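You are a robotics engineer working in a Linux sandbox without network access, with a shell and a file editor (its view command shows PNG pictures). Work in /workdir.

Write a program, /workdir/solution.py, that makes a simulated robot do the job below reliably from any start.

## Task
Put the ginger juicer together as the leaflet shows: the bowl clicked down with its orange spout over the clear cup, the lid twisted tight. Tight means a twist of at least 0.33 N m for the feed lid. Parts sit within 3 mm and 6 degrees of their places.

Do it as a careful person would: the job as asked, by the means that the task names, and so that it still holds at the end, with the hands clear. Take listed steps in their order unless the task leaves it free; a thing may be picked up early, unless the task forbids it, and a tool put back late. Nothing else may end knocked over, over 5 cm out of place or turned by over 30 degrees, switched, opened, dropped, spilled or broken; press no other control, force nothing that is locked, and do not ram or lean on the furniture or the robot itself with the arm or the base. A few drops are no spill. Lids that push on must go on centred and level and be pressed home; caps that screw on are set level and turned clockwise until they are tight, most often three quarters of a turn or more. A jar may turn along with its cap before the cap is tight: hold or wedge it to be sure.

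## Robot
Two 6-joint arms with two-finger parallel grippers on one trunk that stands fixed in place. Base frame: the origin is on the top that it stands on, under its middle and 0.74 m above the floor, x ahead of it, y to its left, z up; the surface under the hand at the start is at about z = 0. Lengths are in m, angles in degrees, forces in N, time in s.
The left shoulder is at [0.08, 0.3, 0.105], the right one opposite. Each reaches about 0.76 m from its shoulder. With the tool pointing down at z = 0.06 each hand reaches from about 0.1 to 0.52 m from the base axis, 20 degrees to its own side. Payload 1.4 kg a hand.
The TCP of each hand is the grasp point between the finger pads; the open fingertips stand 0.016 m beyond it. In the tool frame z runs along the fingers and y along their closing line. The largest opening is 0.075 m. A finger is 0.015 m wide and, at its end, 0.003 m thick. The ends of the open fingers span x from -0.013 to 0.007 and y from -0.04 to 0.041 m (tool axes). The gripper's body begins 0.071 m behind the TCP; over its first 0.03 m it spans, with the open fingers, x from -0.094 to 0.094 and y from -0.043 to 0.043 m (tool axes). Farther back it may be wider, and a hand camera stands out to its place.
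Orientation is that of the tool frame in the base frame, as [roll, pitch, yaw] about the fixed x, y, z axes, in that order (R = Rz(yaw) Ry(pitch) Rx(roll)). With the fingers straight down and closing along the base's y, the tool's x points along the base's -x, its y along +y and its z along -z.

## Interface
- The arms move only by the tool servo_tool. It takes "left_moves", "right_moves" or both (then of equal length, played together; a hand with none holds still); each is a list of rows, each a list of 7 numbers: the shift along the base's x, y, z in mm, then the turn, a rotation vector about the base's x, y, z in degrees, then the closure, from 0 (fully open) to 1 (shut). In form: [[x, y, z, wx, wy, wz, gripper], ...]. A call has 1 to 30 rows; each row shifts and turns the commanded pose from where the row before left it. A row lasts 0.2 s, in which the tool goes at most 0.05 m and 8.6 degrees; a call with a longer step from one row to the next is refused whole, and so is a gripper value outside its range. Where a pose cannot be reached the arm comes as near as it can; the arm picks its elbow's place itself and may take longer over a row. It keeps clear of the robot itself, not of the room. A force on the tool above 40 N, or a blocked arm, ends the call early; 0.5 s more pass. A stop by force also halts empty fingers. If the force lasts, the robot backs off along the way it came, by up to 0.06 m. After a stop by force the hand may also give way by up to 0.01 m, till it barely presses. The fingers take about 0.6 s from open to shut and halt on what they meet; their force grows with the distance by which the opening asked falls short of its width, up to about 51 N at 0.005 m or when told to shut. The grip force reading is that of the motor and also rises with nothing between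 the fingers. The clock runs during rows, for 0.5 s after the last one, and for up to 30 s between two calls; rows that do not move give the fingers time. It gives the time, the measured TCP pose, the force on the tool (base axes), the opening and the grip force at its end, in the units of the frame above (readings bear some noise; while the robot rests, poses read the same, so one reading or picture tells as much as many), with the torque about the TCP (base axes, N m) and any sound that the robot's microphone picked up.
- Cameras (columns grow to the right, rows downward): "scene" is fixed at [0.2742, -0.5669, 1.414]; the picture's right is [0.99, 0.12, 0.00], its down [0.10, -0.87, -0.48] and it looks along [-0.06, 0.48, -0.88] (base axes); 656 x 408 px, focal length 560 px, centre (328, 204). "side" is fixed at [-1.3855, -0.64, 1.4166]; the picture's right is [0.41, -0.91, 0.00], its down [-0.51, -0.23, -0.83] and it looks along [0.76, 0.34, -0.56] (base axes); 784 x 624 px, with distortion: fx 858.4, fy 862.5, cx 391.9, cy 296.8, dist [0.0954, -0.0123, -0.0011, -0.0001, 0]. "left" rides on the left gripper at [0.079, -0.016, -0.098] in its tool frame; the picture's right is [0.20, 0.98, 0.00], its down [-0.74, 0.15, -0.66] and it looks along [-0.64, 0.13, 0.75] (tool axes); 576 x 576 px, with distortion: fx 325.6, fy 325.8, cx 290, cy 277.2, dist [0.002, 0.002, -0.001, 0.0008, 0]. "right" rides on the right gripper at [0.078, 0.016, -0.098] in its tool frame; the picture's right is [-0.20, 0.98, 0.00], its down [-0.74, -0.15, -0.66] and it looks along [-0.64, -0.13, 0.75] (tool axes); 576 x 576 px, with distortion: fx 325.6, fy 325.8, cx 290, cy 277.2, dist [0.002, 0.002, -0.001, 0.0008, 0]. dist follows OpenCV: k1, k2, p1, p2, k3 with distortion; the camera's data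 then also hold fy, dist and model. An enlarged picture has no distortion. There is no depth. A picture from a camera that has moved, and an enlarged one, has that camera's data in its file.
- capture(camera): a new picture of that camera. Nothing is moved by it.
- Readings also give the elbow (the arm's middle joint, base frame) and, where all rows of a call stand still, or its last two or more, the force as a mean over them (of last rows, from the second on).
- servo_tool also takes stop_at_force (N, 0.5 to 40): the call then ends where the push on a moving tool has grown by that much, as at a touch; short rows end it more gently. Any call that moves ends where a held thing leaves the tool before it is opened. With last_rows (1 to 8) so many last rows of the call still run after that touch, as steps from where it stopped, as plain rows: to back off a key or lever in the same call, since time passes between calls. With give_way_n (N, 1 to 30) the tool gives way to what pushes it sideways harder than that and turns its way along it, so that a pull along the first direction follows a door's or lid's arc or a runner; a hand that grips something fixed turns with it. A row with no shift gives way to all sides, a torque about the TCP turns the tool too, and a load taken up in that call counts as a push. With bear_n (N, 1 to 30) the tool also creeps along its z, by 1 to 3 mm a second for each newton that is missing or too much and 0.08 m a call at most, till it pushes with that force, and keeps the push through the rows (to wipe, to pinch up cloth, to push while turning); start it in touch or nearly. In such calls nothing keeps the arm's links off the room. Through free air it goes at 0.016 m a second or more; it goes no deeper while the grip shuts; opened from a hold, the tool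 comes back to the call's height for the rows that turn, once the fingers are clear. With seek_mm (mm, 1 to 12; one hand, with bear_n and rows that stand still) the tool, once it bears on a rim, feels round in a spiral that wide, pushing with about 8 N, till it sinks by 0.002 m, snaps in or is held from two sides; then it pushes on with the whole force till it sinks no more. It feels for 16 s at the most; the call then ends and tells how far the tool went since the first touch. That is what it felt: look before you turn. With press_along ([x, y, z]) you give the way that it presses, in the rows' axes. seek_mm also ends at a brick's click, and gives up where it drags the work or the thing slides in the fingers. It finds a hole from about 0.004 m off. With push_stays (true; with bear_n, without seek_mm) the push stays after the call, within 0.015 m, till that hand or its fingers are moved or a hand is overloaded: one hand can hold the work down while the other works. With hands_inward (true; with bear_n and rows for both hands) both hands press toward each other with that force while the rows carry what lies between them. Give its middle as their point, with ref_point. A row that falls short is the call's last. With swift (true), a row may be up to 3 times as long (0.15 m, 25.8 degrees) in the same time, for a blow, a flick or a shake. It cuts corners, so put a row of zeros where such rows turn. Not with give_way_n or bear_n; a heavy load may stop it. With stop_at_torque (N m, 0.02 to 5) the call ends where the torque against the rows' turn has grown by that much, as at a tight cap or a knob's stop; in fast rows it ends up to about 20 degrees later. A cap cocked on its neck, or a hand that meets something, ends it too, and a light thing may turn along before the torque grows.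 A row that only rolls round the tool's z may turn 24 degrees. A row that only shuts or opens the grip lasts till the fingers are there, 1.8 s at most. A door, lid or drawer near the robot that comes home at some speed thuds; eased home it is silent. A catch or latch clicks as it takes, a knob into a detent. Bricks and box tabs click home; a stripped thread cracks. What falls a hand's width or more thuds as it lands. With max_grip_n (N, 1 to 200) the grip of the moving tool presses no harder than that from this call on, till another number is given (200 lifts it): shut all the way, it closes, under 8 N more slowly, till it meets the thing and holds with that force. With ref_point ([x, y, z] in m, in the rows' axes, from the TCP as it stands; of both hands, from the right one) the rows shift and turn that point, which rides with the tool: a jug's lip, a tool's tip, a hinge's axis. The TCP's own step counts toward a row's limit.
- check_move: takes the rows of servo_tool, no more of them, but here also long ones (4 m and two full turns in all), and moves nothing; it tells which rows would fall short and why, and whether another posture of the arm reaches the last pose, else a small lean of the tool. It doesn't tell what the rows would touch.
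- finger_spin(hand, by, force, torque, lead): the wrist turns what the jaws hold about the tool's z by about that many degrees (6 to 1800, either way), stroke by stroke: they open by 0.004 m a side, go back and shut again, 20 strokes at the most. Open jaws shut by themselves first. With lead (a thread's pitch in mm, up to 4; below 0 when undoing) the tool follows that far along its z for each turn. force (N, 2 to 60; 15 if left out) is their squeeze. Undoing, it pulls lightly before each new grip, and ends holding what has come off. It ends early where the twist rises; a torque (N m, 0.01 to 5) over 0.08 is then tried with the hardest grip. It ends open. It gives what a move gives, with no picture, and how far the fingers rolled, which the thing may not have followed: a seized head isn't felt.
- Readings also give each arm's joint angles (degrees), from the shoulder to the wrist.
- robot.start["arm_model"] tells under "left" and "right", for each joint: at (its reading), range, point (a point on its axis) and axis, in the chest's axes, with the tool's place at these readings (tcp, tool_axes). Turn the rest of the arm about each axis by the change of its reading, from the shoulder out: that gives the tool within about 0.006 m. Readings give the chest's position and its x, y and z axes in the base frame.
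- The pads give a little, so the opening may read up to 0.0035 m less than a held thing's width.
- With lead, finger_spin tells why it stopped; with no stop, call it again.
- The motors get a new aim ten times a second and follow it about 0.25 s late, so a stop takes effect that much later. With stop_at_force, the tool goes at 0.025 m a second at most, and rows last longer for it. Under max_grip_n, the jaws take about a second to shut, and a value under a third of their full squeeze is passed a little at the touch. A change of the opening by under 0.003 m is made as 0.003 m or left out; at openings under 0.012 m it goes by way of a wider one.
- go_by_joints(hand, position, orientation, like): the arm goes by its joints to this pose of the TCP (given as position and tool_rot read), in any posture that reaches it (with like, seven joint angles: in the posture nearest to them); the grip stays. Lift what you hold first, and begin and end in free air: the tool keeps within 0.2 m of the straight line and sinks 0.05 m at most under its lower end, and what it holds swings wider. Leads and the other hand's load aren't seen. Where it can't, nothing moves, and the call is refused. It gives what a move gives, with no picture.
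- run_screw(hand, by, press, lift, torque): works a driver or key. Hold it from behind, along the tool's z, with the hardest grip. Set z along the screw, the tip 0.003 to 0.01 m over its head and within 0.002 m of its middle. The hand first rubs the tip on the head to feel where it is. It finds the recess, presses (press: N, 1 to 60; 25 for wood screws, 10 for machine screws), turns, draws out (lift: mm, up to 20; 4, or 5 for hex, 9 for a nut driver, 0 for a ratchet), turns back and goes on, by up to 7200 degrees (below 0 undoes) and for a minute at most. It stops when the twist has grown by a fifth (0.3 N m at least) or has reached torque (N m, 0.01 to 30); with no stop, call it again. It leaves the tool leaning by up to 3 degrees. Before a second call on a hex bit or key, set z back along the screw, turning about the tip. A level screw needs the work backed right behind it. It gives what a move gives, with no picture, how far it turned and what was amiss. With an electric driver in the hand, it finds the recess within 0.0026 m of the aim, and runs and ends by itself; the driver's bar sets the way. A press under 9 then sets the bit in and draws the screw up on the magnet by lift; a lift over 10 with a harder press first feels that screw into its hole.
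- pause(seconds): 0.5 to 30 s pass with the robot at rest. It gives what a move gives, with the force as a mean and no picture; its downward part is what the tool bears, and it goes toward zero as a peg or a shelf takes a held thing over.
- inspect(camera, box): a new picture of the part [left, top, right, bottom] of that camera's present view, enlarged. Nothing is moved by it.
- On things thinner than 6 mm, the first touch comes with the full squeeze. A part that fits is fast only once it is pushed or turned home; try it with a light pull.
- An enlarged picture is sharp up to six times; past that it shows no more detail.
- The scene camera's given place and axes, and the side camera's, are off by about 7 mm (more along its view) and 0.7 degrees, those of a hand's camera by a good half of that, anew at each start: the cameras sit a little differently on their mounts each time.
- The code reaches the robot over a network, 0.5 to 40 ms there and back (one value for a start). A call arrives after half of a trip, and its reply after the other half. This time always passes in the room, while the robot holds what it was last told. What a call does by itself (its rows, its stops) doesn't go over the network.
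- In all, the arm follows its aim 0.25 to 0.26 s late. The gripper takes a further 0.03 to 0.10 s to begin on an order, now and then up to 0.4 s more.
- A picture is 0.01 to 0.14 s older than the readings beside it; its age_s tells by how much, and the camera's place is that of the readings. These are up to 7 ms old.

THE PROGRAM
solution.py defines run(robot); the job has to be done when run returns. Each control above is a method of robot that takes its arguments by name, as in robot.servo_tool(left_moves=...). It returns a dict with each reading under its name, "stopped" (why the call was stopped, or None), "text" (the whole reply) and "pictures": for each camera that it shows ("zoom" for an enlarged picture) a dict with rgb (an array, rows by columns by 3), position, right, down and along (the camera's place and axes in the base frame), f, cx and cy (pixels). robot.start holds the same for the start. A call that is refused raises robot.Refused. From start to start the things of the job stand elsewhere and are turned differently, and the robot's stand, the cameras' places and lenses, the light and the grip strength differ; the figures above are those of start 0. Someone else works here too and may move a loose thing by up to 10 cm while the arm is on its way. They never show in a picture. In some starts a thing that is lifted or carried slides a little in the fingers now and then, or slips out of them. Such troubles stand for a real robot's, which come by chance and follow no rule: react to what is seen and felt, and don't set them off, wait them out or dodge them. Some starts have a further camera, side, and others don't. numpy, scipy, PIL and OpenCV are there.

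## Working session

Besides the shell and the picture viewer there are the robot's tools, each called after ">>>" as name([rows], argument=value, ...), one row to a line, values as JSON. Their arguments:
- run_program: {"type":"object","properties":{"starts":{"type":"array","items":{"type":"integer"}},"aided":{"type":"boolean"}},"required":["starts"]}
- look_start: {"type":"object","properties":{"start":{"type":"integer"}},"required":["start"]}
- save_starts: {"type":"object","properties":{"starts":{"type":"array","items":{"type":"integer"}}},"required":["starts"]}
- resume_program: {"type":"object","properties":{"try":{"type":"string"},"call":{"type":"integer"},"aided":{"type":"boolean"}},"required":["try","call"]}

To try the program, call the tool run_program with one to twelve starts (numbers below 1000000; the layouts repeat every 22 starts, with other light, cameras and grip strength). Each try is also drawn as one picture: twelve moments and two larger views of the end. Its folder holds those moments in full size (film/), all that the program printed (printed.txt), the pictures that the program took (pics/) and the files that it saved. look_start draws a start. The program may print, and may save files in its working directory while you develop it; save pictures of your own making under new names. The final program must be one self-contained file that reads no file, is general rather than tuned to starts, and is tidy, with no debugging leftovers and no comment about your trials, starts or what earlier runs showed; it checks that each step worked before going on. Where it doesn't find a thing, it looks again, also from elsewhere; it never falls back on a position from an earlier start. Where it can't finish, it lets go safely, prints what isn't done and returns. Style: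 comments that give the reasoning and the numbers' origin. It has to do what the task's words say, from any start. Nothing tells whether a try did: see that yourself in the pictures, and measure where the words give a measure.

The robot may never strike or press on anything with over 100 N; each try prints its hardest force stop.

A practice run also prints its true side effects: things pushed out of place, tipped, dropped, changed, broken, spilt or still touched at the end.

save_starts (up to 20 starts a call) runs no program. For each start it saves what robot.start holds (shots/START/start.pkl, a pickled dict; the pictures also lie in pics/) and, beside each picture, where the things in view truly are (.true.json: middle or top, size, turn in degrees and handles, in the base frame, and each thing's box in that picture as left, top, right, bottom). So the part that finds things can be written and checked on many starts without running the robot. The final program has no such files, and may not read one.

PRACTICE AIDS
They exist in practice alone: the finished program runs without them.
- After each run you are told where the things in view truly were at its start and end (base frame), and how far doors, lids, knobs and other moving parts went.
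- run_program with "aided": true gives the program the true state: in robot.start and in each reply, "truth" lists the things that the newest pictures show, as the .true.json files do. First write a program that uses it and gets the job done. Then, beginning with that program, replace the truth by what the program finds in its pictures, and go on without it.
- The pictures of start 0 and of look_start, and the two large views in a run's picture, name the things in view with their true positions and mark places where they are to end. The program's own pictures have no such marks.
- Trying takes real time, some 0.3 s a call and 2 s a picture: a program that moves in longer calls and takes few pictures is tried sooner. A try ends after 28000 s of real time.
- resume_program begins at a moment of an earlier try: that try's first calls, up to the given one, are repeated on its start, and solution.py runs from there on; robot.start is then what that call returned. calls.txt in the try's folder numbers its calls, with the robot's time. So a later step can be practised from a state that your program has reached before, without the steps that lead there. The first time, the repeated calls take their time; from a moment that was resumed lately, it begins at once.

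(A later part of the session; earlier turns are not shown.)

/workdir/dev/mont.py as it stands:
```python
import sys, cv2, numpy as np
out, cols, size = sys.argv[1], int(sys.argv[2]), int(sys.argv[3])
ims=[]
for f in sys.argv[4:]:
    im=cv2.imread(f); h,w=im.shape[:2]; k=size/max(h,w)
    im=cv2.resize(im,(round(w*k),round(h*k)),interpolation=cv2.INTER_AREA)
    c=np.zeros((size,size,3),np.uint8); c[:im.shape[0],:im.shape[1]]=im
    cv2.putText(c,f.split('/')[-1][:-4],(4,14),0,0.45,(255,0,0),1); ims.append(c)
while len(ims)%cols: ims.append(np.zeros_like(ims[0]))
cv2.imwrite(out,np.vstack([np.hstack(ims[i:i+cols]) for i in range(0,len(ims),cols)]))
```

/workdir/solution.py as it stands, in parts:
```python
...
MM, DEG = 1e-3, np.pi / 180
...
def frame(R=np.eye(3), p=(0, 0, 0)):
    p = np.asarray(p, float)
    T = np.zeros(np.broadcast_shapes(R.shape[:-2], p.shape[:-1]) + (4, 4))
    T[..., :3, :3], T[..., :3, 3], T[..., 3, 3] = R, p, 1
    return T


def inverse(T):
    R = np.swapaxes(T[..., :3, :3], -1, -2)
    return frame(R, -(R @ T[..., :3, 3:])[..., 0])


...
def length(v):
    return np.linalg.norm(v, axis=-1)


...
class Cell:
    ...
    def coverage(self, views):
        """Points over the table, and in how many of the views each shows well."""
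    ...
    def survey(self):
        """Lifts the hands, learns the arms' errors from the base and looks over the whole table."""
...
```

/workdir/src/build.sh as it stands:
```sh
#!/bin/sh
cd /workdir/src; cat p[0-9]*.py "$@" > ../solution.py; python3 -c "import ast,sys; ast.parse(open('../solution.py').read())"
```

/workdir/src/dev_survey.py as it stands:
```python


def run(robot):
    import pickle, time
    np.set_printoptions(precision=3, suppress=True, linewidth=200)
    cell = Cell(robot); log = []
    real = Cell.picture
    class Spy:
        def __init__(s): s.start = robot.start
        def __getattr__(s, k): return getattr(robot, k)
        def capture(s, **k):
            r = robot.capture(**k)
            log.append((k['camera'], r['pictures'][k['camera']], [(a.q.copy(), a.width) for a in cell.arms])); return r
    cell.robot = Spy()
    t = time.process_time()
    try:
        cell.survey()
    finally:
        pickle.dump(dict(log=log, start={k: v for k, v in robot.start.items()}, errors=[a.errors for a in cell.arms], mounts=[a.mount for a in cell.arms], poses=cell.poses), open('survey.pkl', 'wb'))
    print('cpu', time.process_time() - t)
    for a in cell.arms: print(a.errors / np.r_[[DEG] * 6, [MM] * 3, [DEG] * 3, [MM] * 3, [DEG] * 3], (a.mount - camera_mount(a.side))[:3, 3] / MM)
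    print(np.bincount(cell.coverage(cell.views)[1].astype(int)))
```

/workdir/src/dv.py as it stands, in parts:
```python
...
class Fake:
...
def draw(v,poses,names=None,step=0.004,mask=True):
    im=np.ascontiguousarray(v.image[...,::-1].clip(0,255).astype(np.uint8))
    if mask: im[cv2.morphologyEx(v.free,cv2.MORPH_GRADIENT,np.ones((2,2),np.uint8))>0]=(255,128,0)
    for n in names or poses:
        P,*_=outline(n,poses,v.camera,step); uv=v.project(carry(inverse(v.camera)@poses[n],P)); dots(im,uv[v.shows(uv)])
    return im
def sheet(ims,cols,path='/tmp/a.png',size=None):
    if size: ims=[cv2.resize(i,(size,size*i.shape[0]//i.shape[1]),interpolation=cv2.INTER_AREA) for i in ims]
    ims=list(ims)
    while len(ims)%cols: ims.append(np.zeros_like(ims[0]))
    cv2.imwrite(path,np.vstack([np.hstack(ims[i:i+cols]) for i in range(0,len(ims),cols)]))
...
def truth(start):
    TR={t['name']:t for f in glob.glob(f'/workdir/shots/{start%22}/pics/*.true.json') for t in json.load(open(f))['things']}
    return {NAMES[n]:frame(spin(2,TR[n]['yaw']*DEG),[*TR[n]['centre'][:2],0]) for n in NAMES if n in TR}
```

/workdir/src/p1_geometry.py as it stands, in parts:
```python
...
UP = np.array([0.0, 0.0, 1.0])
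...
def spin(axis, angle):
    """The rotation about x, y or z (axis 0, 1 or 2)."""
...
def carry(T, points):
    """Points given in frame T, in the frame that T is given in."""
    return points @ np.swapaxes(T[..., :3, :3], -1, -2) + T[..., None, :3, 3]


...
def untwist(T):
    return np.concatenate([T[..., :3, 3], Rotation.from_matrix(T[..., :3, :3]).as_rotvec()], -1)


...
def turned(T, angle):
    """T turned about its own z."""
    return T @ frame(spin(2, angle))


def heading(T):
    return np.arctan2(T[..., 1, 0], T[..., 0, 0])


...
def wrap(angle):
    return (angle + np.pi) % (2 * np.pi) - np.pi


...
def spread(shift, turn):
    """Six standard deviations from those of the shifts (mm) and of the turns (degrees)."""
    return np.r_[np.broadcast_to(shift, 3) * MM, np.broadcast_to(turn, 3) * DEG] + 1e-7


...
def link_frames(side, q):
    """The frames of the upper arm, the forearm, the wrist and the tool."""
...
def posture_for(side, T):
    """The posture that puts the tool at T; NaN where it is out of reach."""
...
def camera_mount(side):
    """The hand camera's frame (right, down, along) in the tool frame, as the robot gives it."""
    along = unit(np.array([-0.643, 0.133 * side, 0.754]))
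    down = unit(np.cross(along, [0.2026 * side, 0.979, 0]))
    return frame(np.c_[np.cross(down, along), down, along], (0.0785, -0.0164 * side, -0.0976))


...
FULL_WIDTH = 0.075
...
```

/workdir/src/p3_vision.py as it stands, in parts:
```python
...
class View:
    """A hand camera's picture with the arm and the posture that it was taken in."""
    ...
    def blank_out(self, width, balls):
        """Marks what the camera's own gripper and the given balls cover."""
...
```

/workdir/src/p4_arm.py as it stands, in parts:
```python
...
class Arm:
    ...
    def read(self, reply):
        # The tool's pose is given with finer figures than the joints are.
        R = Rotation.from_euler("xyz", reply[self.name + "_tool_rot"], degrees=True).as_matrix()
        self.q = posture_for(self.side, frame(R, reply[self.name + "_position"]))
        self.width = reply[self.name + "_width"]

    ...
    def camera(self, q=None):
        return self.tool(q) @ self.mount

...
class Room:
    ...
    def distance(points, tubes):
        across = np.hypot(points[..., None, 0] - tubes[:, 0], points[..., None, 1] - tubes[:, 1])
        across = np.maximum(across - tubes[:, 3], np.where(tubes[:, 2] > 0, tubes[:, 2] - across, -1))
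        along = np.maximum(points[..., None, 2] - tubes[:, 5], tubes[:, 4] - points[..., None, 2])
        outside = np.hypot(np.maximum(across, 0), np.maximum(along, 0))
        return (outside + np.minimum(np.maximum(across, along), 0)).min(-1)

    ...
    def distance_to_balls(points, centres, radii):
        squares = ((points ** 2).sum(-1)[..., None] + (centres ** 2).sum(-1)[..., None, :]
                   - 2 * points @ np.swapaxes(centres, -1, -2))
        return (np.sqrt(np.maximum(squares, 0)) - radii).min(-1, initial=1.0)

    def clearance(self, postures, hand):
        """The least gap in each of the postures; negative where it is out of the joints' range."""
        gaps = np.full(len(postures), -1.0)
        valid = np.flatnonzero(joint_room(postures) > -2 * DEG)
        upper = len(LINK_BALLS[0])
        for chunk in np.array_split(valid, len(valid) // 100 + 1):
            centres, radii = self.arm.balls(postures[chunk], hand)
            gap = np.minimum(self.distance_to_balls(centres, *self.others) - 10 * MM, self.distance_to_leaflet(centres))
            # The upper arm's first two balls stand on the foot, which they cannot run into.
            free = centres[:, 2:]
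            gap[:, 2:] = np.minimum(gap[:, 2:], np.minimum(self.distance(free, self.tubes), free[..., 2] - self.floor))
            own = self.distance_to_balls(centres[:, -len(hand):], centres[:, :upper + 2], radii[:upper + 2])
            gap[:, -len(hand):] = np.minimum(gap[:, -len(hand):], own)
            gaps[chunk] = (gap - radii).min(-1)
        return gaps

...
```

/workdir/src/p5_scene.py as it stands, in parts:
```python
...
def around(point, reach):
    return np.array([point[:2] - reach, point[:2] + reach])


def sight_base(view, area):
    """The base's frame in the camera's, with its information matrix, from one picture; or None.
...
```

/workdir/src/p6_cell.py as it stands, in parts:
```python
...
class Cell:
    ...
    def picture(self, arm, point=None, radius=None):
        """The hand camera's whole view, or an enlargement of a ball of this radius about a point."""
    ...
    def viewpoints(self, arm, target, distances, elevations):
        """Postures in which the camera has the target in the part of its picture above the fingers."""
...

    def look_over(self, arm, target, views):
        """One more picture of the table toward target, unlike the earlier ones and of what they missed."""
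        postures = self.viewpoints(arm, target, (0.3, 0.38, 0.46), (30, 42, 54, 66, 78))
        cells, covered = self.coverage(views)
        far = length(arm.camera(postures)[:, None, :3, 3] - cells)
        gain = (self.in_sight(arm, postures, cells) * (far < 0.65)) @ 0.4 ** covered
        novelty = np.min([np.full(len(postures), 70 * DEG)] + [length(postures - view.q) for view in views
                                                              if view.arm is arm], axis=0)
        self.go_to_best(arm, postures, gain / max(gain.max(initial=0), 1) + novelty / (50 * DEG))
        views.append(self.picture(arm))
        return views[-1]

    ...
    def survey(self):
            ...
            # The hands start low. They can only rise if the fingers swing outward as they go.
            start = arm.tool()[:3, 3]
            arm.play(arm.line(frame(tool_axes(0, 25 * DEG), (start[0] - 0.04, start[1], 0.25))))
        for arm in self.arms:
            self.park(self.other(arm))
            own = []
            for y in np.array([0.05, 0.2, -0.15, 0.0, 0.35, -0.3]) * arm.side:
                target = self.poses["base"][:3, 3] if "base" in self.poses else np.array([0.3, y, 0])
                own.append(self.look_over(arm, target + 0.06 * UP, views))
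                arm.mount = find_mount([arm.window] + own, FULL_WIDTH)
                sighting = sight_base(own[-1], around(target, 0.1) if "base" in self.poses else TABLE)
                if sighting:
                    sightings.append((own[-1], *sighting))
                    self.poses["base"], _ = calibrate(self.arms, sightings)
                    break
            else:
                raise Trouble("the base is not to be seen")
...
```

```bash
cd /workdir/src; python3 - <<'EOF'
s=open('p4_arm.py').read()
a=s.index("            # The upper arm's first two"); b=s.index("            own = self.distance_to_balls")
s=s[:a]+'''            # The upper arm stands on its foot and cannot come down onto anything.
            rest = centres[:, upper:]
            gap[:, upper:] = np.minimum(gap[:, upper:], np.minimum(self.distance(rest, self.tubes), rest[..., 2] - self.floor))
'''+s[b:]
s=s.replace("            own = self.distance_to_balls(centres[:, -len(hand):], centres[:, :upper + 2], radii[:upper + 2])","            own = self.distance_to_balls(centres[:, -len(hand):], centres[:, :upper + 1], radii[:upper + 1])")
open('p4_arm.py','w').write(s)
EOF
cat >> dv.py <<'EOF'
class Sim:
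    """kinematic stand-in for the robot"""
    def __init__(s,start):
        s.start=start; s.T={h:frame(Rotation.from_euler('xyz',start[h+'_tool_rot'],degrees=True).as_matrix(),start[h+'_position']) for h in ('left','right')}
        s.w={h:.075 for h in s.T}; s.calls=0; s.rows=0; s.pics=0
    def servo_tool(s,left_moves=None,right_moves=None,**k):
        s.calls+=1
        for h,m in (('left',left_moves),('right',right_moves)):
            for r in m or ():
                r=np.array(r); assert length(r[:3])<50 and length(r[3:6])<8.6,r; s.rows+=1
                s.T[h]=frame(Rotation.from_rotvec(r[3:6]*DEG).as_matrix()@s.T[h][:3,:3],s.T[h][:3,3]+r[:3]*MM); s.w[h]=.075*(1-r[6])
        o={'stopped':None,'text':''}
        for h in s.T: o.update({h+'_position':s.T[h][:3,3],h+'_tool_rot':Rotation.from_matrix(s.T[h][:3,:3]).as_euler('xyz',degrees=True),h+'_width':s.w[h]})
        return o
    def capture(s,camera): s.pics+=1; return s.start
EOF
./build.sh dev_survey.py; cat > t4.py <<'EOF'
from dv import *
import solution
for st in (0,5,1):
    S=pickle.load(open(f'/workdir/shots/{st}/start.pkl','rb')); R=Sim(S); cell=Cell(R); TR=truth(st); t=time.time()
    solution.sight_base=lambda v,a:(inverse(v.camera)@TR['base'],np.eye(6)*1e7)
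    cell.survey(); print(time.time()-t,R.calls,R.rows,np.bincount(cell.coverage(cell.views)[1].astype(int)))
    if st==0:
        for v in cell.views: print(v.arm.name,(v.q/DEG).round(0),v.camera[:3,3])
EOF
python3 t4.py
```

```text
Traceback (most recent call last):
  File "/workdir/src/t4.py", line 6, in <module>
    cell.survey(); print(time.time()-t,R.calls,R.rows,np.bincount(cell.coverage(cell.views)[1].astype(int)))
    ~~~~~~~~~~~^^
  File "/workdir/solution.py", line 1075, in survey
    self.look_over(arm, cells[need.argmax()], views)
    ~~~~~~~~~~~~~~^^^^^^^^^^^^^^^^^^^^^^^^^^^^^^^^^^
  File "/workdir/solution.py", line 1021, in look_over
    self.go_to_best(arm, postures, gain / max(gain.max(initial=0), 1) + novelty / (50 * DEG))
    ~~~~~~~~~~~~~~~^^^^^^^^^^^^^^^^^^^^^^^^^^^^^^^^^^^^^^^^^^^^^^^^^^^^^^^^^^^^^^^^^^^^^^^^^^
  File "/workdir/solution.py", line 1010, in go_to_best
    raise Trouble(f"no place for the {arm.name} camera to look from")
solution.Trouble: no place for the left camera to look from
```

```bash
cd /workdir/src; python3 - <<'EOF'
s=open('p6_cell.py').read()
s=s.replace('''    def look_over(self, arm, target, views):
        """One more picture of the table toward target, unlike the earlier ones and of what they missed."""
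        postures = self.viewpoints(arm, target, (0.3, 0.38, 0.46), (30, 42, 54, 66, 78))
        cells, covered = self.coverage(views)
''','''    def look_over(self, arm, views, target=None):
        """One more picture of the table, unlike the earlier ones and of what they missed."""
        cells, covered = self.coverage(views)
        if target is None:
            targets = self.rng.choice(cells, 6, replace=False, p=0.3 ** covered / (0.3 ** covered).sum())
        else:
            targets = [target + 0.06 * UP]
        postures = np.vstack([self.viewpoints(arm, t, (0.3, 0.38, 0.46), (30, 42, 54, 66, 78)) for t in targets])
''')
s=s.replace("self.look_over(arm, target + 0.06 * UP, views)","self.look_over(arm, views, target)")
s=s.replace('''                cells, covered = self.coverage(views)
                mine = cells[:, 1] * arm.side > 0
                need = np.exp(-(length(cells[:, None] - cells) / 0.12) ** 2) @ (mine * 0.4 ** covered)
                self.look_over(arm, cells[need.argmax()], views)
''','''                self.look_over(arm, views)
''')
s=s.replace("[:600]","[:1500]")
open('p6_cell.py','w').write(s)
EOF
./build.sh dev_survey.py; python3 t4.py
```

```text
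14 [0. 0. 0. 0. 0. 0. 0. 0. 0. 0. 0. 0. 0. 0.] [0.33  0.145 0.   ] -90.0
3.011664390563965 47 504 [ 4  4 24 40 36 31 19 14 12 13  6  3  3  2  2]
left [ 39. -23. 104.  66.  82.  -3.] [0.143 0.209 0.258]
left [ 34. -24. 102.  78. 100.  77.] [0.161 0.101 0.301]
left [  25.  -28.  106.   77.   80. -101.] [0.285 0.315 0.302]
left [ 77. -28. 118.  80. 124. -85.] [0.223 0.207 0.332]
left [  6. -59. 134.  59.  71.  26.] [0.08  0.211 0.208]
left [-26. -33. 124.  80.  50. 103.] [0.272 0.254 0.337]
left [ 29. -71. 141.  60.  95.  96.] [0.107 0.145 0.257]
left [ 76.  12.  85.  28.  85. 104.] [ 0.057 -0.177  0.351]
left [ 51.  34.  68.  49.  29. 100.] [ 0.255 -0.123  0.347]
left [-47.  -4.  88.  80.  90.  74.] [0.325 0.406 0.312]
right [ 54.  19.  63.  68.  79. -31.] [ 0.273 -0.066  0.257]
right [  57.   17.   66.   73.   82. -100.] [ 0.374 -0.026  0.299]
right [ 71.  -6. 106.  39. 103. -73.] [ 0.27  -0.072  0.261]
right [  73.  -49.  150.   18.  106. -103.] [ 0.244 -0.174  0.25 ]
right [102. -28. 112.  64. 135. -34.] [ 0.13  -0.199  0.293]
right [ 82.  12.  65.  80. 116. -65.] [ 0.221 -0.047  0.367]
right [ 77.   3.  75.  71. 113.  84.] [0.054 0.072 0.317]
right [ 23. -17. 109.  68. 123. 106.] [ 0.32  -0.13   0.241]
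right [ 53. -10. 109.  57.  45.  76.] [ 0.088 -0.034  0.346]
right [ 60.  28.  56.  68.  44. 105.] [0.165 0.149 0.41 ]
14 [0. 0. 0. 0. 0. 0. 0. 0. 0. 0. 0. 0. 0. 0.] [ 0.33  -0.055  0.   ] -89.99999999999999
2.808199167251587 48 493 [ 2 19 14 26 31 28 18 21 15 12 13 11  2  1]
14 [0. 0. 0. 0. 0. 0. 0. 0. 0. 0. 0. 0. 0. 0.] [ 0.33  -0.055  0.   ] -90.0
2.599533796310425 50 513 [ 3 14 17 36 33 17 20 20 17 10 12 10  3  0  1]
```

>>> run_program(starts=[0,5], aided=true)

```text
start 0: the program ran to its end; ended at 158 s after 69 calls; force stops 0; side effects: none; picture: runs/009_start0/film.png
truly, at the start (base frame, m): pulp cup middle [0.168, -0.106, 0.04], turned -41.0 degrees; juice cup middle [0.204, 0.24, 0.04], turned -98.0 degrees; wiper cage middle [0.204, 0.394, 0.035], turned 160.0 degrees; cone strainer middle [0.285, -0.097, 0.04], turned -77.0 degrees; juicer auger middle [0.467, 0.026, 0.041], turned -99.0 degrees; juicer pusher middle [0.103, 0.055, 0.042], turned 109.0 degrees; juicer bowl middle [0.432, 0.357, 0.033], turned -88.0 degrees; feed lid middle [0.489, -0.185, 0.05], turned 1.0 degrees; cross bar middle [0.44, -0.42, 0.012], turned -87.0 degrees; juicer base middle [0.33, 0.145, 0.076], turned -90.0 degrees; drip pan middle [0.281, -0.396, 0.015], turned -65.0 degrees; juicer leaflet middle [0.619, 0.145, 0.133], turned -90.0 degrees; honey press frame middle [0.33, -0.605, 0.08], turned -90.0 degrees; spindle rest middle [0.462, -0.635, 0.02], turned -90.0 degrees; honey press leaflet middle [0.619, -0.605, 0.133], turned -90.0 degrees
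truly, at the end (base frame, m): pulp cup middle [0.168, -0.106, 0.04], turned -41.0 degrees; juice cup middle [0.132, 0.189, 0.04], turned -97.0 degrees; wiper cage middle [0.204, 0.394, 0.035], turned 160.0 degrees; cone strainer middle [0.285, -0.097, 0.04], turned -77.0 degrees; juicer auger middle [0.467, 0.026, 0.041], turned -99.0 degrees; juicer pusher middle [0.103, 0.055, 0.042], turned 109.0 degrees; juicer bowl middle [0.432, 0.357, 0.033], turned -88.0 degrees; feed lid middle [0.489, -0.185, 0.05], turned 1.0 degrees; juicer base middle [0.33, 0.145, 0.076], turned -90.0 degrees; juicer leaflet middle [0.619, 0.145, 0.133], turned -90.0 degrees
14 [2.6 2.3 0.8 1.  3.7 2.1 1.  1.7 1.6 1.3 1.7 1.8 1.9 2.4] [0.335 0.142 0.   ] 89.01823248071486
cpu 17.903598015
[ 0.644 -0.086 -0.08  -1.876  0.464 -0.744  0.489 -0.579 -2.869  0.053 -0.408  0.028 -3.01   0.811  0.09   0.14  -0.416 -0.286] [0.304 1.469 0.   ]
[-0.464  0.505  0.039  0.773 -0.126 -1.74   0.322 -0.429 -2.964 -0.148 -0.109 -0.043  3.01  -0.811 -2.326 -0.375 -1.173 -0.206] [1.17  0.651 3.101]
[ 3  7 25 35 26 30 30 23 11  8  6  3  1  2  3]

start 5: the program ran to its end; ended at 153 s after 68 calls; force stops 0; side effects: none; picture: runs/009_start5/film.png
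truly, at the start (base frame, m): pulp cup middle [0.157, -0.205, 0.04], turned 40.0 degrees; juice cup middle [0.136, -0.051, 0.04], turned -126.0 degrees; wiper cage middle [0.126, 0.155, 0.035], turned 133.0 degrees; cone strainer middle [0.209, -0.314, 0.04], turned -83.0 degrees; juicer auger middle [0.463, -0.031, 0.041], turned 9.0 degrees; juicer pusher middle [0.127, 0.036, 0.042], turned -6.0 degrees; juicer bowl middle [0.388, 0.182, 0.033], turned -87.0 degrees; feed lid middle [0.409, -0.356, 0.05], turned 129.0 degrees; juicer base middle [0.33, -0.055, 0.076], turned -90.0 degrees; juicer leaflet middle [0.619, -0.055, 0.133], turned -90.0 degrees; drip pan middle [0.281, -0.596, 0.015], turned -65.0 degrees; cross bar middle [0.44, -0.62, 0.012], turned -87.0 degrees; walnut tray middle [0.22, 0.6, 0.014], turned -90.0 degrees
truly, at the end (base frame, m): pulp cup middle [0.157, -0.205, 0.04], turned 40.0 degrees; juice cup middle [0.136, -0.051, 0.04], turned -126.0 degrees; wiper cage middle [0.126, 0.155, 0.035], turned 133.0 degrees; cone strainer middle [0.209, -0.314, 0.04], turned -83.0 degrees; juicer auger middle [0.463, -0.031, 0.041], turned 9.0 degrees; juicer pusher middle [0.127, 0.036, 0.042], turned -6.0 degrees; juicer bowl middle [0.388, 0.182, 0.033], turned -87.0 degrees; feed lid middle [0.409, -0.356, 0.05], turned 129.0 degrees; walnut tray middle [0.22, 0.6, 0.014], turned -90.0 degrees; juicer base middle [0.33, -0.055, 0.076], turned -90.0 degrees
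14 [ 1.9  2.5  7.3 76.7  4.2  5.5  2.5  1.2  1.   2.5  0.8  3.4  4.7  2.2] [ 0.347 -0.065  0.   ] 88.37641778096308
cpu 20.393327595
[ 0.269  2.026 -1.776 -5.19  -3.304 -1.517  1.482  0.568  4.421  0.268  0.237  0.035 -3.614  3.911  5.956 -0.468 -0.483 -0.119] [ 4.506 -0.217 -1.158]
[-1.062  0.283 -0.227 -0.651  0.259 -0.752  0.357  0.665 -0.324 -0.049 -0.436 -0.029  3.613 -3.911  0.839 -0.241 -0.581 -0.472] [-1.335 -1.4   -0.457]
[ 6  5 21 24 38 19 25 23 20 11  8 11  2]
```

```bash
cd /workdir/src; cat >> dv.py <<'EOF'
def load_survey(path):
    D=pickle.load(open(path,'rb')); cell=Cell(Fake(D['start'])); views=[]
    for a,e,m in zip(cell.arms,D['errors'],D['mounts']):
        a.errors,a.mount=e,m; a.window=View(D['start']['pictures'][a.name],a); a.window.blank_out(FULL_WIDTH,np.zeros((0,4)))
    for cam,pic,st in D['log']:
        for a,(q,w) in zip(cell.arms,st): a.q,a.width=q,w
        cell.robot.capture=lambda camera:{'pictures':{cam:pic}}
        views.append(cell.picture(cell.arms[cam=='right']))
    cell.poses={'base':D['poses']['base']}; cell.views=views
    st=int(path.split('start')[1].split('/')[0]); TR=truth(st); b=D['poses']['base']
    if abs(wrap(heading(b)-heading(TR['base'])))>1.5: b=turned(b,np.pi)
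    A=b@inverse(TR['base'])
    return cell,{n:A@T for n,T in TR.items()}
EOF
cat > t5.py <<'EOF'
from dv import *
cell,TR=load_survey('../runs/009_start5/survey.pkl')
TR['leaflet']=TR['leaflet']@frame(spin(2,np.pi/2))@frame(p=(-.0965,0,0))
sheet([draw(v,TR,step=.006)[:380] for v in cell.views],5,size=400)
EOF
python3 t5.py
```

```text
(no output)
```

View /tmp/a.png

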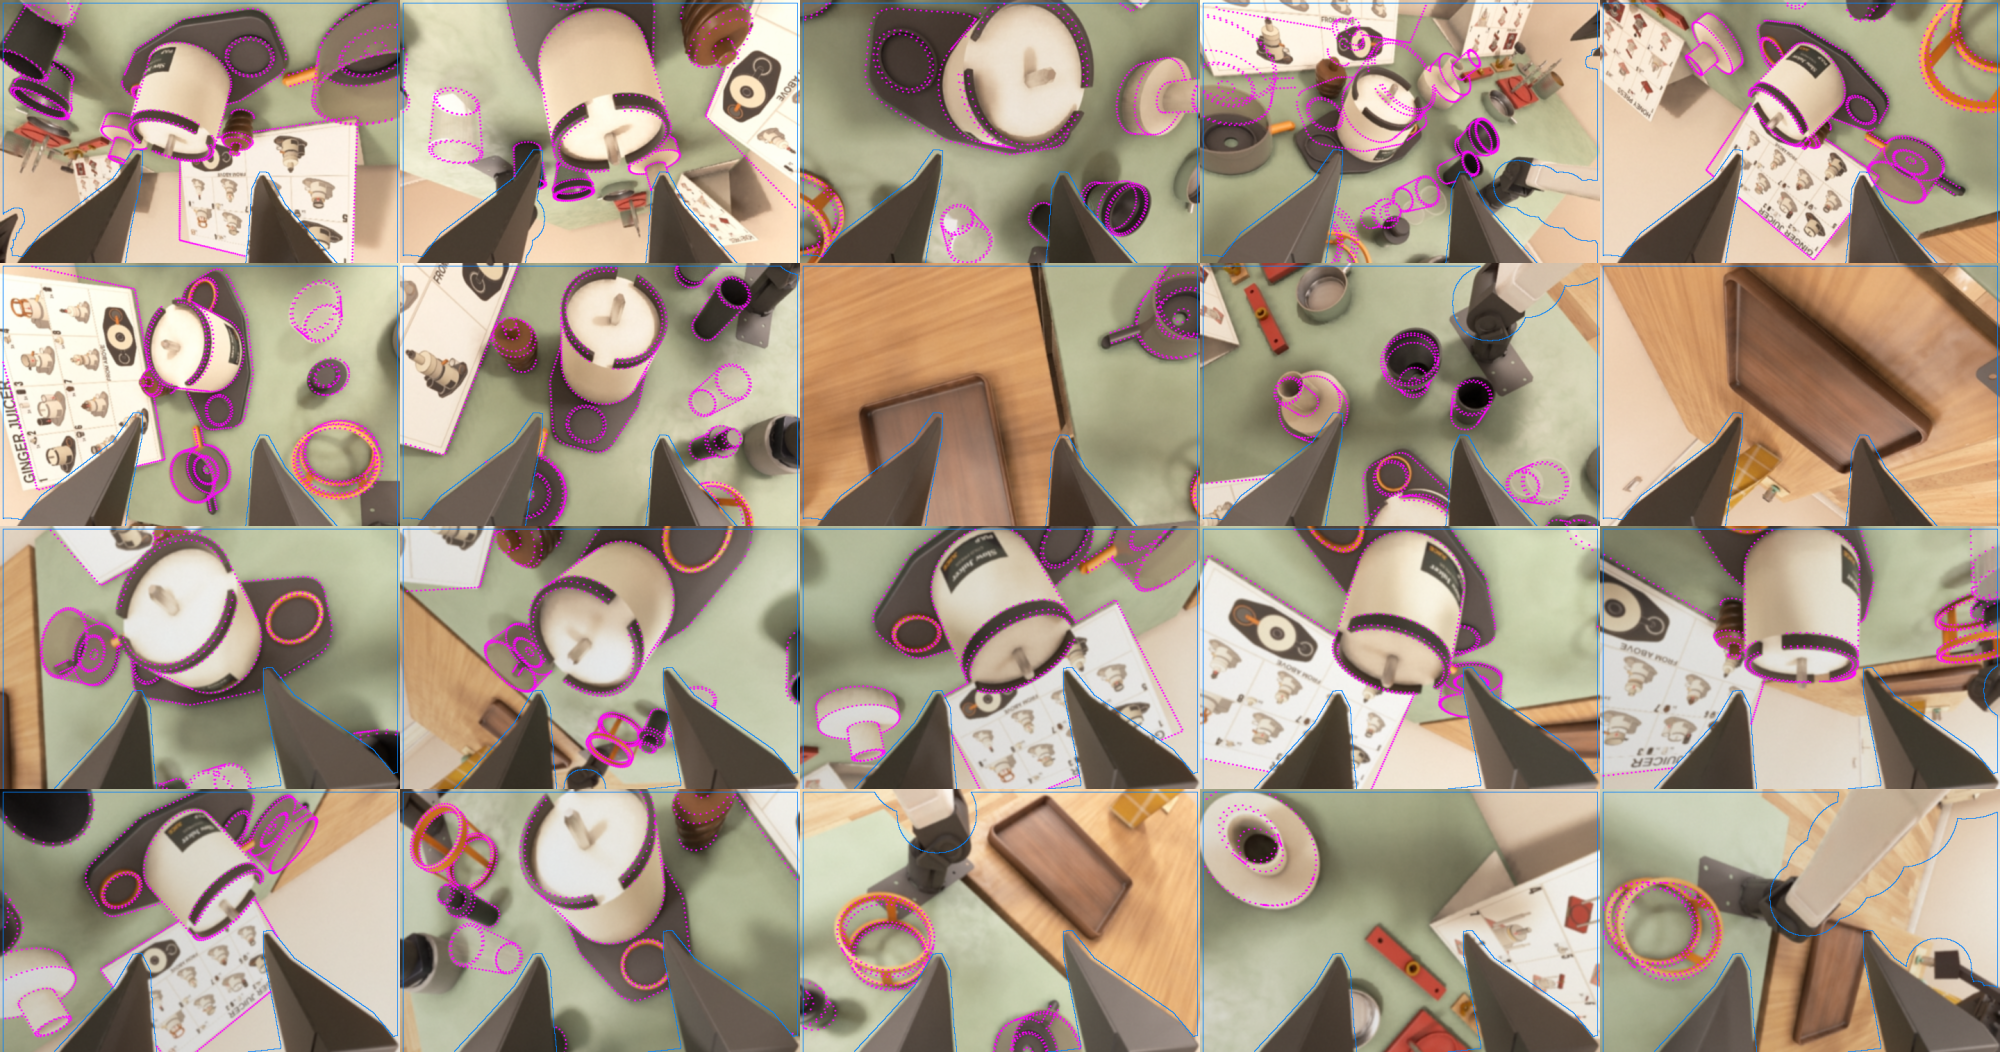

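```bash
cd /workdir/src; cat > t6.py <<'EOF'
from dv import *
for path in sys.argv[1:]:
    cell,TR=load_survey(path); st=int(path.split('start')[1].split('/')[0]); B=truth(st)['base']
    for v in cell.views:
        s=sight_base(v,around(TR['base'][:3,3],.1))
        if not s: continue
        if abs(wrap(heading(v.camera@s[0])-heading(B)))>1.5: s=(turned(s[0],np.pi),)
        tool=B@inverse(s[0])@inverse(v.arm.mount); a=v.arm
        L=link_frames(a.side,v.q); com=carry(L[3],np.array([[-.025,0,-.09]]))[0]
        g=[(np.cross(com-p,[0,0,-1])@ax) for p,ax in ((L[2][:3,3],L[2][:3,1]),(carry(L[2],np.array([[.074,0,0]]))[0],a.side*L[2][:3,2]),(carry(L[2],np.array([[.074,0,0]]))[0],-a.side*L[3][:3,2]))]
        nom=L[3]; d=np.r_[tool[:3,3]-nom[:3,3],Rotation.from_matrix(tool[:3,:3]@nom[:3,:3].T).as_rotvec()]
        print(a.name[0],(v.q/DEG).round(0),'dq',((posture_for(a.side,tool)-v.q)/DEG).round(1),'pitch',round((v.q[1:4].sum())/DEG-90),'g',np.round(g,3))
EOF
python3 t6.py ../runs/009_start5/survey.pkl ../runs/009_start0/survey.pkl
```

```text
l [ 39. -22. 103.  68.  83.  -3.] dq [ 3.4 -3.6  0.5 -2.9 -0.6  2.3] pitch 59 g [ 0.061  0.008 -0.002]
l [ 39.   6.  82.  73.  71. -72.] dq [ 1.8 -4.2  3.5 -5.8 -1.8  1.8] pitch 72 g [0.042 0.008 0.004]
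l [  73.   -2.   99.   65.  115. -104.] dq [ 3.6 -0.4 -0.8 -1.7 -1.5  3.5] pitch 72 g [ 0.047 -0.046  0.004]
l [ 107.  -66.  135.   71.  143. -113.] dq [28.8 16.5 -6.9 26.7 15.7 35.9] pitch 50 g [ 0.073 -0.055  0.007]
l [ 76. -45. 113.  72. 114.  67.] dq [17.8  1.1 -3.2  2.8  9.2 13.6] pitch 51 g [ 0.09  -0.012 -0.009]
l [ 45. -32.  97.  79.  87. 107.] dq [ 8.3 -2.2 -1.2 -2.6  2.5  6. ] pitch 54 g [ 0.092  0.018 -0.01 ]
l [  3.  -6. 108.  72.  44. 104.] dq [-1.4 -5.1  3.2 -3.8 -3.7 -1.7] pitch 85 g [0.015 0.068 0.002]
r [ 88. -27. 132.  57. 136. -93.] dq [ 2.5  0.5 -0.6  2.1  1.2  2.4] pitch 72 g [ 0.036 -0.065  0.005]
r [  33.  -16.   99.   73.   76. -108.] dq [ 1.  -1.  -0.   0.2  0.8 -0.2] pitch 67 g [0.066 0.    0.008]
r [ 57. -17. 103.  68. 111.  66.] dq [ 2.9 -0.1 -0.6  1.   2.6  1.9] pitch 64 g [ 0.061 -0.01  -0.005]
r [ 59. -13.  99.  69. 107.  -1.] dq [ 2.  -1.1  0.4  0.   1.6  0.6] pitch 65 g [ 0.046 -0.021  0.005]
r [ 19. -29. 117.  58.  62. -44.] dq [-0.6 -1.3  0.2  0.6 -0.7 -2.4] pitch 56 g [0.071 0.02  0.002]
r [  8. -52. 122.  70.  61.  15.] dq [-0.2 -3.1 -0.   0.9  0.3 -0.8] pitch 50 g [ 0.075  0.032 -0.01 ]
r [-12.  -7. 121.  71.  39.  97.] dq [-0.3 -0.8 -0.   0.6  0.9 -1.7] pitch 95 g [-0.007  0.071  0.003]
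l [ 39. -22. 103.  68.  82.  -2.] dq [ 2.5 -2.2  0.5 -1.   2.2  1.4] pitch 59 g [ 0.06   0.008 -0.002]
l [ 32. -22. 102.  77.  98.  75.] dq [ 3.4 -1.6 -0.3 -0.   2.3  2.1] pitch 68 g [ 0.053  0.008 -0.006]
l [  24.  -27.  107.   78.   79. -101.] dq [ 2.  -2.2  0.1 -0.4  1.3  1.1] pitch 68 g [ 0.061 -0.004  0.008]
l [ 75. -28. 118.  78. 122. -87.] dq [ 4.3  0.4 -1.3  1.7  1.2  4.4] pitch 79 g [ 0.023 -0.056  0.004]
l [  4. -55. 133.  59.  69.  25.] dq [ 1.8 -4.3 -0.1  0.6  1.9  0.6] pitch 47 g [ 0.085  0.025 -0.01 ]
l [-23. -32. 127.  78.  50. 106.] dq [-1.9 -1.6 -0.4  1.5  0.5 -3.6] pitch 82 g [0.022 0.062 0.001]
l [ 74. -36. 125.  75. 134. 108.] dq [ 7.   2.2 -1.7  4.7  3.2  9.1] pitch 74 g [ 0.045 -0.039 -0.009]
r [ 53.  20.  63.  69.  79. -31.] dq [-0.2  0.2 -0.3  1.1  0.6 -2.8] pitch 61 g [0.059 0.005 0.002]
r [ 71.  -5. 105.  39. 101. -72.] dq [-0.1  0.1  0.3  0.9  0.4 -2.7] pitch 49 g [ 0.091 -0.024  0.013]
r [ 56.  16.  66.  72.  80. -97.] dq [ 0.1  0.8 -1.1  1.7  0.7 -2.6] pitch 64 g [ 0.069 -0.005  0.009]
r [ 13. -14.  98.  70.  42. 103.] dq [ 0.  -0.6  0.4  0.3  0.5 -2. ] pitch 64 g [ 0.052  0.062 -0.005]
r [ 61. -13.  78.  75.  91. 105.] dq [ 0.7  0.2 -0.5  1.2  1.2 -2.2] pitch 50 g [ 0.101  0.013 -0.012]
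r [101. -31. 114.  61. 132. -34.] dq [ 1.4 -0.3  1.   1.4  1.5 -1.3] pitch 54 g [ 0.06  -0.048  0.015]
r [ 98. -27. 137.  24. 137. -72.] dq [ 0.2 -0.8  1.5 -0.2  0.3 -3.4] pitch 44 g [ 0.077 -0.047  0.016]
```

```bash
cd /workdir/src; cat > t7.py <<'EOF'
from dv import *
for path in sys.argv[1:]:
    D=pickle.load(open(path,'rb'))
    for cam,pic,st in D['log']:
        s=1 if cam=='left' else -1; q=st[s<0][0]
        R=np.c_[pic['right'],pic['down'],pic['along']]
        print(cam[0],(q/DEG).round(0),(untwist(inverse(link_frames(s,q)[-1]@camera_mount(s))@frame(R,pic['position']))/spread(1,1)).round(2),pic.get('age_s'))
    print(pic['right'],pic['position'],pic.keys())
EOF
python3 t7.py ../runs/009_start5/survey.pkl; head -c 1500 ../runs/009_start5/calls.txt; tail -n 3 ../runs/009_start5/calls.txt | cut -c1-300
```

```text
l [ 39. -22. 103.  68.  83.  -3.] [ 1.11  0.21 -0.06 -0.01  0.04 -0.04] 0.025
l [ 39.   6.  82.  73.  71. -72.] [ 0.95 -0.48 -0.89  0.01  0.05 -0.03] 0.03
l [  73.   -2.   99.   65.  115. -104.] [-0.43 -0.66 -0.37 -0.03 -0.03 -0.  ] 0.03
l [ 107.  -66.  135.   71.  143. -113.] [-0.98 -0.21 -0.74  0.01  0.19 -0.06] 0.039
l [ 76. -45. 113.  72. 114.  67.] [ 1.32  0.52  0.23 -0.01  0.03  0.01] 0.043
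l [ 45. -32.  97.  79.  87. 107.] [-0.35  1.08  0.72  0.    0.05 -0.04] 0.025
l [  3.  -6. 108.  72.  44. 104.] [-0.61  0.63 -0.34  0.01 -0.03 -0.04] 0.018
l [-58. -31. 113.  79.  62. 101.] [-0.74 -0.51  0.19 -0.02 -0.    0.  ] 0.046
l [ 43.  32.  51.  77.  46. 102.] [-0.1   1.2  -0.1  -0.01  0.   -0.07] 0.048
l [-22. -49. 125.  76. 114.  77.] [-0.87 -0.35  0.62 -0.01 -0.    0.01] 0.048
r [ 88. -27. 132.  57. 136. -93.] [ 0.58  0.84  0.09  0.01 -0.04  0.02] 0.021
r [  33.  -16.   99.   73.   76. -108.] [ 0.69  0.3   0.17 -0.07 -0.    0.01] 0.035
r [ 57. -17. 103.  68. 111.  66.] [-0.53 -0.28 -0.75 -0.   -0.02  0.02] 0.033
r [ 59. -13.  99.  69. 107.  -1.] [ 0.16 -0.55 -0.92  0.01  0.03  0.03] 0.044
r [ 19. -29. 117.  58.  62. -44.] [ 0.14 -0.58 -0.68 -0.05  0.05  0.  ] 0.05
r [  8. -52. 122.  70.  61.  15.] [-0.6  -0.32 -0.92 -0.01  0.01  0.07] 0.05
r [-12.  -7. 121.  71.  39.  97.] [-0.66  0.62  0.43  0.02 -0.02 -0.02] 0.047
r [44. 22. 82. 44. 31. 91.] [-0.71  0.01  0.11  0.07 -0.    0.05] 0.034
r [-44.  12.  67.  79.  66.  80.] [-0.76  0.72  0.16 -0.02  0.02  0.02] 0.039
r [64. 31. 47. 76. 45. 40.] [-0.47 -0.77 -0.27 -0.   -0.03  0.02] 0.034
[-0.168  0.658  0.734] [0.104 0.05  0.35 ] dict_keys(['position', 'right', 'down', 'along', 'f', 'cx', 'cy', 'fy', 'dist', 'model', 'age_s', 'rgb'])
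1 3.6 s servo_tool
2 7.3 s servo_tool
3 9.3 s servo_tool
4 11.0 s servo_tool
5 13.2 s servo_tool
6 14.9 s servo_tool
7 15.0 s capture
8 20.3 s servo_tool
9 22.1 s servo_tool
10 22.1 s capture
11 25.9 s servo_tool
12 27.6 s servo_tool
13 27.7 s capture
14 30.9 s servo_tool
15 32.6 s servo_tool
16 32.7 s capture
17 40.6 s servo_tool
18 42.0 s servo_tool
19 43.7 s servo_tool
20 43.8 s capture
21 47.8 s servo_tool
22 49.5 s servo_tool
23 49.6 s capture
24 53.2 s servo_tool
25 55.0 s servo_tool
26 55.0 s capture
27 59.2 s servo_tool
28 60.9 s servo_tool
29 61.0 s capture
30 67.2 s servo_tool
31 69.0 s servo_tool
32 69.0 s capture
33 74.1 s servo_tool
34 75.9 s servo_tool
35 75.9 s capture
36 78.7 s servo_tool
37 80.4 s servo_tool
38 87.0 s servo_tool
39 88.3 s servo_tool
40 90.1 s servo_tool
41 90.1 s capture
42 94.3 s servo_tool
43 96.1 s servo_tool
44 96.1 s capture
45 103.1 s servo_tool
46 104.8 s servo_tool
47 104.8 s capture
48 109.1 s servo_tool
49 110.8 s servo_tool
50 110.9 s capture
51 114.1 s servo_tool
52 115.9 s servo_tool
53 115.9 s capture
54 120.3 s servo_tool
55 122.0 s servo_tool
56 122.0 s capture
57 128.6 s servo_tool
58 130.3 s servo_tool
59 130.3 s capture
60 135.5 s servo_tool
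61 137.2 s servo_tool
62 137.2 s capture
63 142.7 s servo_tool
64 144.4 s servo_tool
65 144.5 s capture
66 151.3 s servo_tool
67 153.0 s servo_tool
68 153.1 s capture
66 151.3 s servo_tool
67 153.0 s servo_tool
68 153.1 s capture
```

```bash
cd /workdir/src; cat > t6.py <<'EOF'
from dv import *
for path in sys.argv[1:]:
    cell,TR=load_survey(path); B=TR['base']
    for v in cell.views[:7]:
        s=sight_base(v,around(B[:3,3],.1))
        if not s: continue
        if abs(wrap(heading(v.camera@s[0])-heading(B)))>1.5: s=(turned(s[0],np.pi),)
        cam=B@inverse(s[0]); a=v.arm; e=untwist(inverse(v.camera)@cam)/spread(1,.2)
        J=np.array([untwist(inverse(v.camera)@a.camera(v.q+DEG*np.eye(6)[j]))/spread(1,.2) for j in range(6)]).T
        one=[(round(J[:,j]@e/(J[:,j]@J[:,j]),1),round(length(e-J[:,j]*(J[:,j]@e)/(J[:,j]@J[:,j])),1)) for j in range(6)]
        print((v.q/DEG).round(0),e.round(1),np.linalg.solve(J.T@J+np.eye(6),J.T@e).round(1),np.array(one).T[1])
EOF
python3 t6.py ../runs/009_start5/survey.pkl
```

```text
[ 39. -22. 103.  68.  83.  -3.] [-0.5 -0.2 -0.3 -0.3  1.3  0.4] [ 0.1 -0.1  0.  -0.   0.3  0.2] [1.3 1.5 1.5 1.5 1.1 1.3]
[ 39.   6.  82.  73.  71. -72.] [-1.   2.2 -0.1  0.2  2.3 -0.4] [ 0.2 -0.1 -0.3  0.1  0.2  0.6] [3.2 2.8 3.1 3.3 3.2 2.7]
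[  73.   -2.   99.   65.  115. -104.] [-2.5 -3.3  0.9 -3.2 -2.  -2. ] [-0.5 -0.2  0.3  0.3 -0.8 -0.2] [5.4 5.4 4.5 4.9 5.  5.8]
[ 107.  -66.  135.   71.  143. -113.] [ 23.4   5.2  -3.4  20.  -22.9  56. ] [ 5.3 -1.7  1.8 -1.7  6.2 -9.8] [59.1 60.1 65.9 62.7 66.6 28.3]
[ 76. -45. 113.  72. 114.  67.] [ 4.5  1.4 -0.8  0.6 -3.1 -2.4] [-0.2 -1.3  0.8 -0.3 -0.4 -0.5] [5.7 4.5 6.2 6.2 6.  5.9]
[ 45. -32.  97.  79.  87. 107.] [-0.7  0.2 -0.1  1.3  3.1  0. ] [-0.2  0.1 -0.   0.2 -0.5  0.2] [3.4 3.2 3.3 3.2 2.8 2.7]
[  3.  -6. 108.  72.  44. 104.] [-0.6 -1.6  1.  -1.2 -0.9  1. ] [ 0.2  0.3 -0.2 -0.2  0.3 -0. ] [2.3 2.6 2.7 2.6 2.1 2.5]
```

```bash
cd /workdir/src; cat > /workdir/solution.py <<'EOF'
def run(robot):
    print(robot.start.get('text'))
    r = robot.pause(seconds=1); print(r['text'])
    robot.capture(camera='scene')
    if 'side' in robot.start['pictures'] or True:
        try: robot.capture(camera='side')
        except Exception as e: print(e)
EOF
```

```text
(no output)
```

>>> resume_program(try="009_start5", call=19, aided=true)

```text
start 5: the program ran to its end; ended at 45 s after 3 calls; force stops 0; side effects: none; picture: runs/010_start5/film.png
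truly, at the start (base frame, m): pulp cup middle [0.157, -0.205, 0.04], turned 40.0 degrees; juice cup middle [0.136, -0.051, 0.04], turned -126.0 degrees; wiper cage middle [0.126, 0.155, 0.035], turned 133.0 degrees; cone strainer middle [0.209, -0.314, 0.04], turned -83.0 degrees; juicer auger middle [0.463, -0.031, 0.041], turned 9.0 degrees; juicer pusher middle [0.127, 0.036, 0.042], turned -6.0 degrees; juicer bowl middle [0.388, 0.182, 0.033], turned -87.0 degrees; feed lid middle [0.409, -0.356, 0.05], turned 129.0 degrees; juicer base middle [0.33, -0.055, 0.076], turned -90.0 degrees; juicer leaflet middle [0.619, -0.055, 0.133], turned -90.0 degrees; drip pan middle [0.281, -0.596, 0.015], turned -65.0 degrees; cross bar middle [0.44, -0.62, 0.012], turned -87.0 degrees; walnut tray middle [0.22, 0.6, 0.014], turned -90.0 degrees
truly, at the end (base frame, m): pulp cup middle [0.157, -0.205, 0.04], turned 40.0 degrees; juice cup middle [0.136, -0.051, 0.04], turned -126.0 degrees; wiper cage middle [0.126, 0.155, 0.035], turned 133.0 degrees; cone strainer middle [0.209, -0.314, 0.04], turned -83.0 degrees; juicer auger middle [0.463, -0.031, 0.041], turned 9.0 degrees; juicer pusher middle [0.127, 0.036, 0.042], turned -6.0 degrees; juicer bowl middle [0.388, 0.182, 0.033], turned -87.0 degrees; feed lid middle [0.409, -0.356, 0.05], turned 129.0 degrees; drip pan middle [0.281, -0.596, 0.015], turned -65.0 degrees; juicer base middle [0.33, -0.055, 0.076], turned -90.0 degrees; cross bar middle [0.44, -0.62, 0.012], turned -87.0 degrees
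time: 43.7
left_position: [0.1337, 0.1335, 0.239]
left_tool_rot: [-147.0, 32.6, -170.3]
left_wrist_force: [0.3, 2.1, -5.4]
left_mean force: [0.08, 1.76, -5.01]
left_moment: [0.18, -0.07, -0.04]
left_width: 0.075
left_finger_force: 0.1
left_joint angles: [75.9, -45.0, 0.0, 113.5, 72.3, 114.1, 67.0]
left_elbow: [0.0191, 0.462, 0.292]
right_position: [0.2374, -0.4276, 0.3002]
right_tool_rot: [-179.4, 50.1, 145.7]
right_wrist_force: [2.5, 1.4, 2.5]
right_mean force: [1.6, 1.07, 2.67]
right_moment: [0.06, 0.09, -0.05]
right_width: 0.075
right_finger_force: 0.1
right_joint angles: [-36.1, -34.3, 0.0, 97.3, 66.9, 89.2, -1.2]
right_elbow: [-0.044, -0.2238, 0.3229]
left joints allow a turn about the tool's z of: [230.0, -50.0]
chest position: [-0.0, -0.0001, 0.1048]
chest axes: [[1.0, 0.0, 0.0], [0.0, 1.0, 0.0], [0.0, 0.0, 1.0]]
time: 45.2
left_position: [0.1337, 0.1334, 0.2392]
left_tool_rot: [-147.0, 32.6, -170.3]
left_wrist_force: [0.6, 0.6, -5.0]
left_mean force: [-0.14, 1.71, -5.13]
left_moment: [0.12, -0.04, -0.01]
left_width: 0.075
left_finger_force: 0.1
left_joint angles: [75.9, -45.0, 0.0, 113.4, 72.2, 114.1, 67.0]
left_elbow: [0.0191, 0.462, 0.292]
right_position: [0.2374, -0.4277, 0.3001]
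right_tool_rot: [-179.4, 50.1, 145.7]
right_wrist_force: [1.5, 1.2, 2.2]
right_mean force: [1.43, 0.96, 2.4]
right_moment: [0.06, 0.05, -0.08]
right_width: 0.075
right_finger_force: 0.1
right_joint angles: [-36.1, -34.3, 0.0, 97.3, 66.9, 89.2, -1.2]
right_elbow: [-0.044, -0.2238, 0.3229]
chest position: [-0.0, -0.0001, 0.1048]
chest axes: [[1.0, 0.0, 0.0], [0.0, 1.0, 0.0], [0.0, 0.0, 1.0]]
```

>>> resume_program(try="009_start5", call=15, aided=true)

```text
start 5: the program ran to its end; ended at 34 s after 3 calls; force stops 0; side effects: none; picture: runs/011_start5/film.png
truly, at the start (base frame, m): pulp cup middle [0.157, -0.205, 0.04], turned 40.0 degrees; juice cup middle [0.136, -0.051, 0.04], turned -126.0 degrees; wiper cage middle [0.126, 0.155, 0.035], turned 133.0 degrees; cone strainer middle [0.209, -0.314, 0.04], turned -83.0 degrees; juicer auger middle [0.463, -0.031, 0.041], turned 9.0 degrees; juicer pusher middle [0.127, 0.036, 0.042], turned -6.0 degrees; juicer bowl middle [0.388, 0.182, 0.033], turned -87.0 degrees; feed lid middle [0.409, -0.356, 0.05], turned 129.0 degrees; juicer base middle [0.33, -0.055, 0.076], turned -90.0 degrees; juicer leaflet middle [0.619, -0.055, 0.133], turned -90.0 degrees; drip pan middle [0.281, -0.596, 0.015], turned -65.0 degrees; cross bar middle [0.44, -0.62, 0.012], turned -87.0 degrees; walnut tray middle [0.22, 0.6, 0.014], turned -90.0 degrees
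truly, at the end (base frame, m): pulp cup middle [0.157, -0.205, 0.04], turned 40.0 degrees; juice cup middle [0.136, -0.051, 0.04], turned -126.0 degrees; wiper cage middle [0.126, 0.155, 0.035], turned 133.0 degrees; cone strainer middle [0.209, -0.314, 0.04], turned -83.0 degrees; juicer auger middle [0.463, -0.031, 0.041], turned 9.0 degrees; juicer pusher middle [0.127, 0.036, 0.042], turned -6.0 degrees; juicer bowl middle [0.388, 0.182, 0.033], turned -87.0 degrees; feed lid middle [0.409, -0.356, 0.05], turned 129.0 degrees; drip pan middle [0.281, -0.596, 0.015], turned -65.0 degrees; juicer base middle [0.33, -0.055, 0.076], turned -90.0 degrees; cross bar middle [0.44, -0.62, 0.012], turned -87.0 degrees
time: 32.6
left_position: [0.1847, 0.169, 0.2577]
left_tool_rot: [143.2, -54.8, 0.1]
left_wrist_force: [2.6, -1.0, 2.7]
left_mean force: [2.35, 0.08, 3.04]
left_moment: [-0.22, 0.14, -0.15]
left_width: 0.075
left_finger_force: 0.1
left_joint angles: [106.8, -66.2, 0.0, 135.2, 71.3, 143.2, -113.1]
left_elbow: [0.1241, 0.512, 0.212]
right_position: [0.2375, -0.4274, 0.3006]
right_tool_rot: [-179.4, 50.2, 145.8]
right_wrist_force: [2.9, 1.7, 3.1]
right_mean force: [1.96, 1.4, 3.23]
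right_moment: [0.06, 0.1, -0.05]
right_width: 0.075
right_finger_force: 0.1
right_joint angles: [-36.0, -34.2, 0.0, 97.2, 66.9, 89.2, -1.1]
right_elbow: [-0.044, -0.2238, 0.3229]
left joints allow a turn about the tool's z of: [0.0, -300.0]
chest position: [-0.0, -0.0001, 0.1048]
chest axes: [[1.0, 0.0, 0.0], [0.0, 1.0, 0.0], [0.0, 0.0, 1.0]]
time: 34.2
left_position: [0.1833, 0.1651, 0.261]
left_tool_rot: [140.3, -54.3, 2.1]
left_wrist_force: [1.4, -1.9, 2.6]
left_mean force: [2.45, -2.31, 2.76]
left_moment: [-0.47, 0.22, -0.13]
left_width: 0.075
left_finger_force: 0.1
left_joint angles: [107.2, -66.2, 0.0, 135.2, 69.5, 143.2, -113.1]
left_elbow: [0.126, 0.5118, 0.212]
right_position: [0.2375, -0.4275, 0.3005]
right_tool_rot: [-179.4, 50.2, 145.8]
right_wrist_force: [1.2, 1.8, 3.2]
right_mean force: [1.73, 1.28, 3.15]
right_moment: [0.05, 0.09, -0.05]
right_width: 0.075
right_finger_force: 0.0
right_joint angles: [-36.0, -34.3, 0.0, 97.2, 66.9, 89.2, -1.1]
right_elbow: [-0.044, -0.2238, 0.3229]
chest position: [-0.0, -0.0001, 0.1048]
chest axes: [[1.0, 0.0, 0.0], [0.0, 1.0, 0.0], [0.0, 0.0, 1.0]]
```

```bash
cd /workdir; ls runs/011_start5/pics; python3 dev/mont.py /tmp/a.png 2 900 runs/011_start5/pics/0*[1-9]_s*.png
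```

```text
023_scene.json
023_scene.png
024_side.json
024_side.png
```

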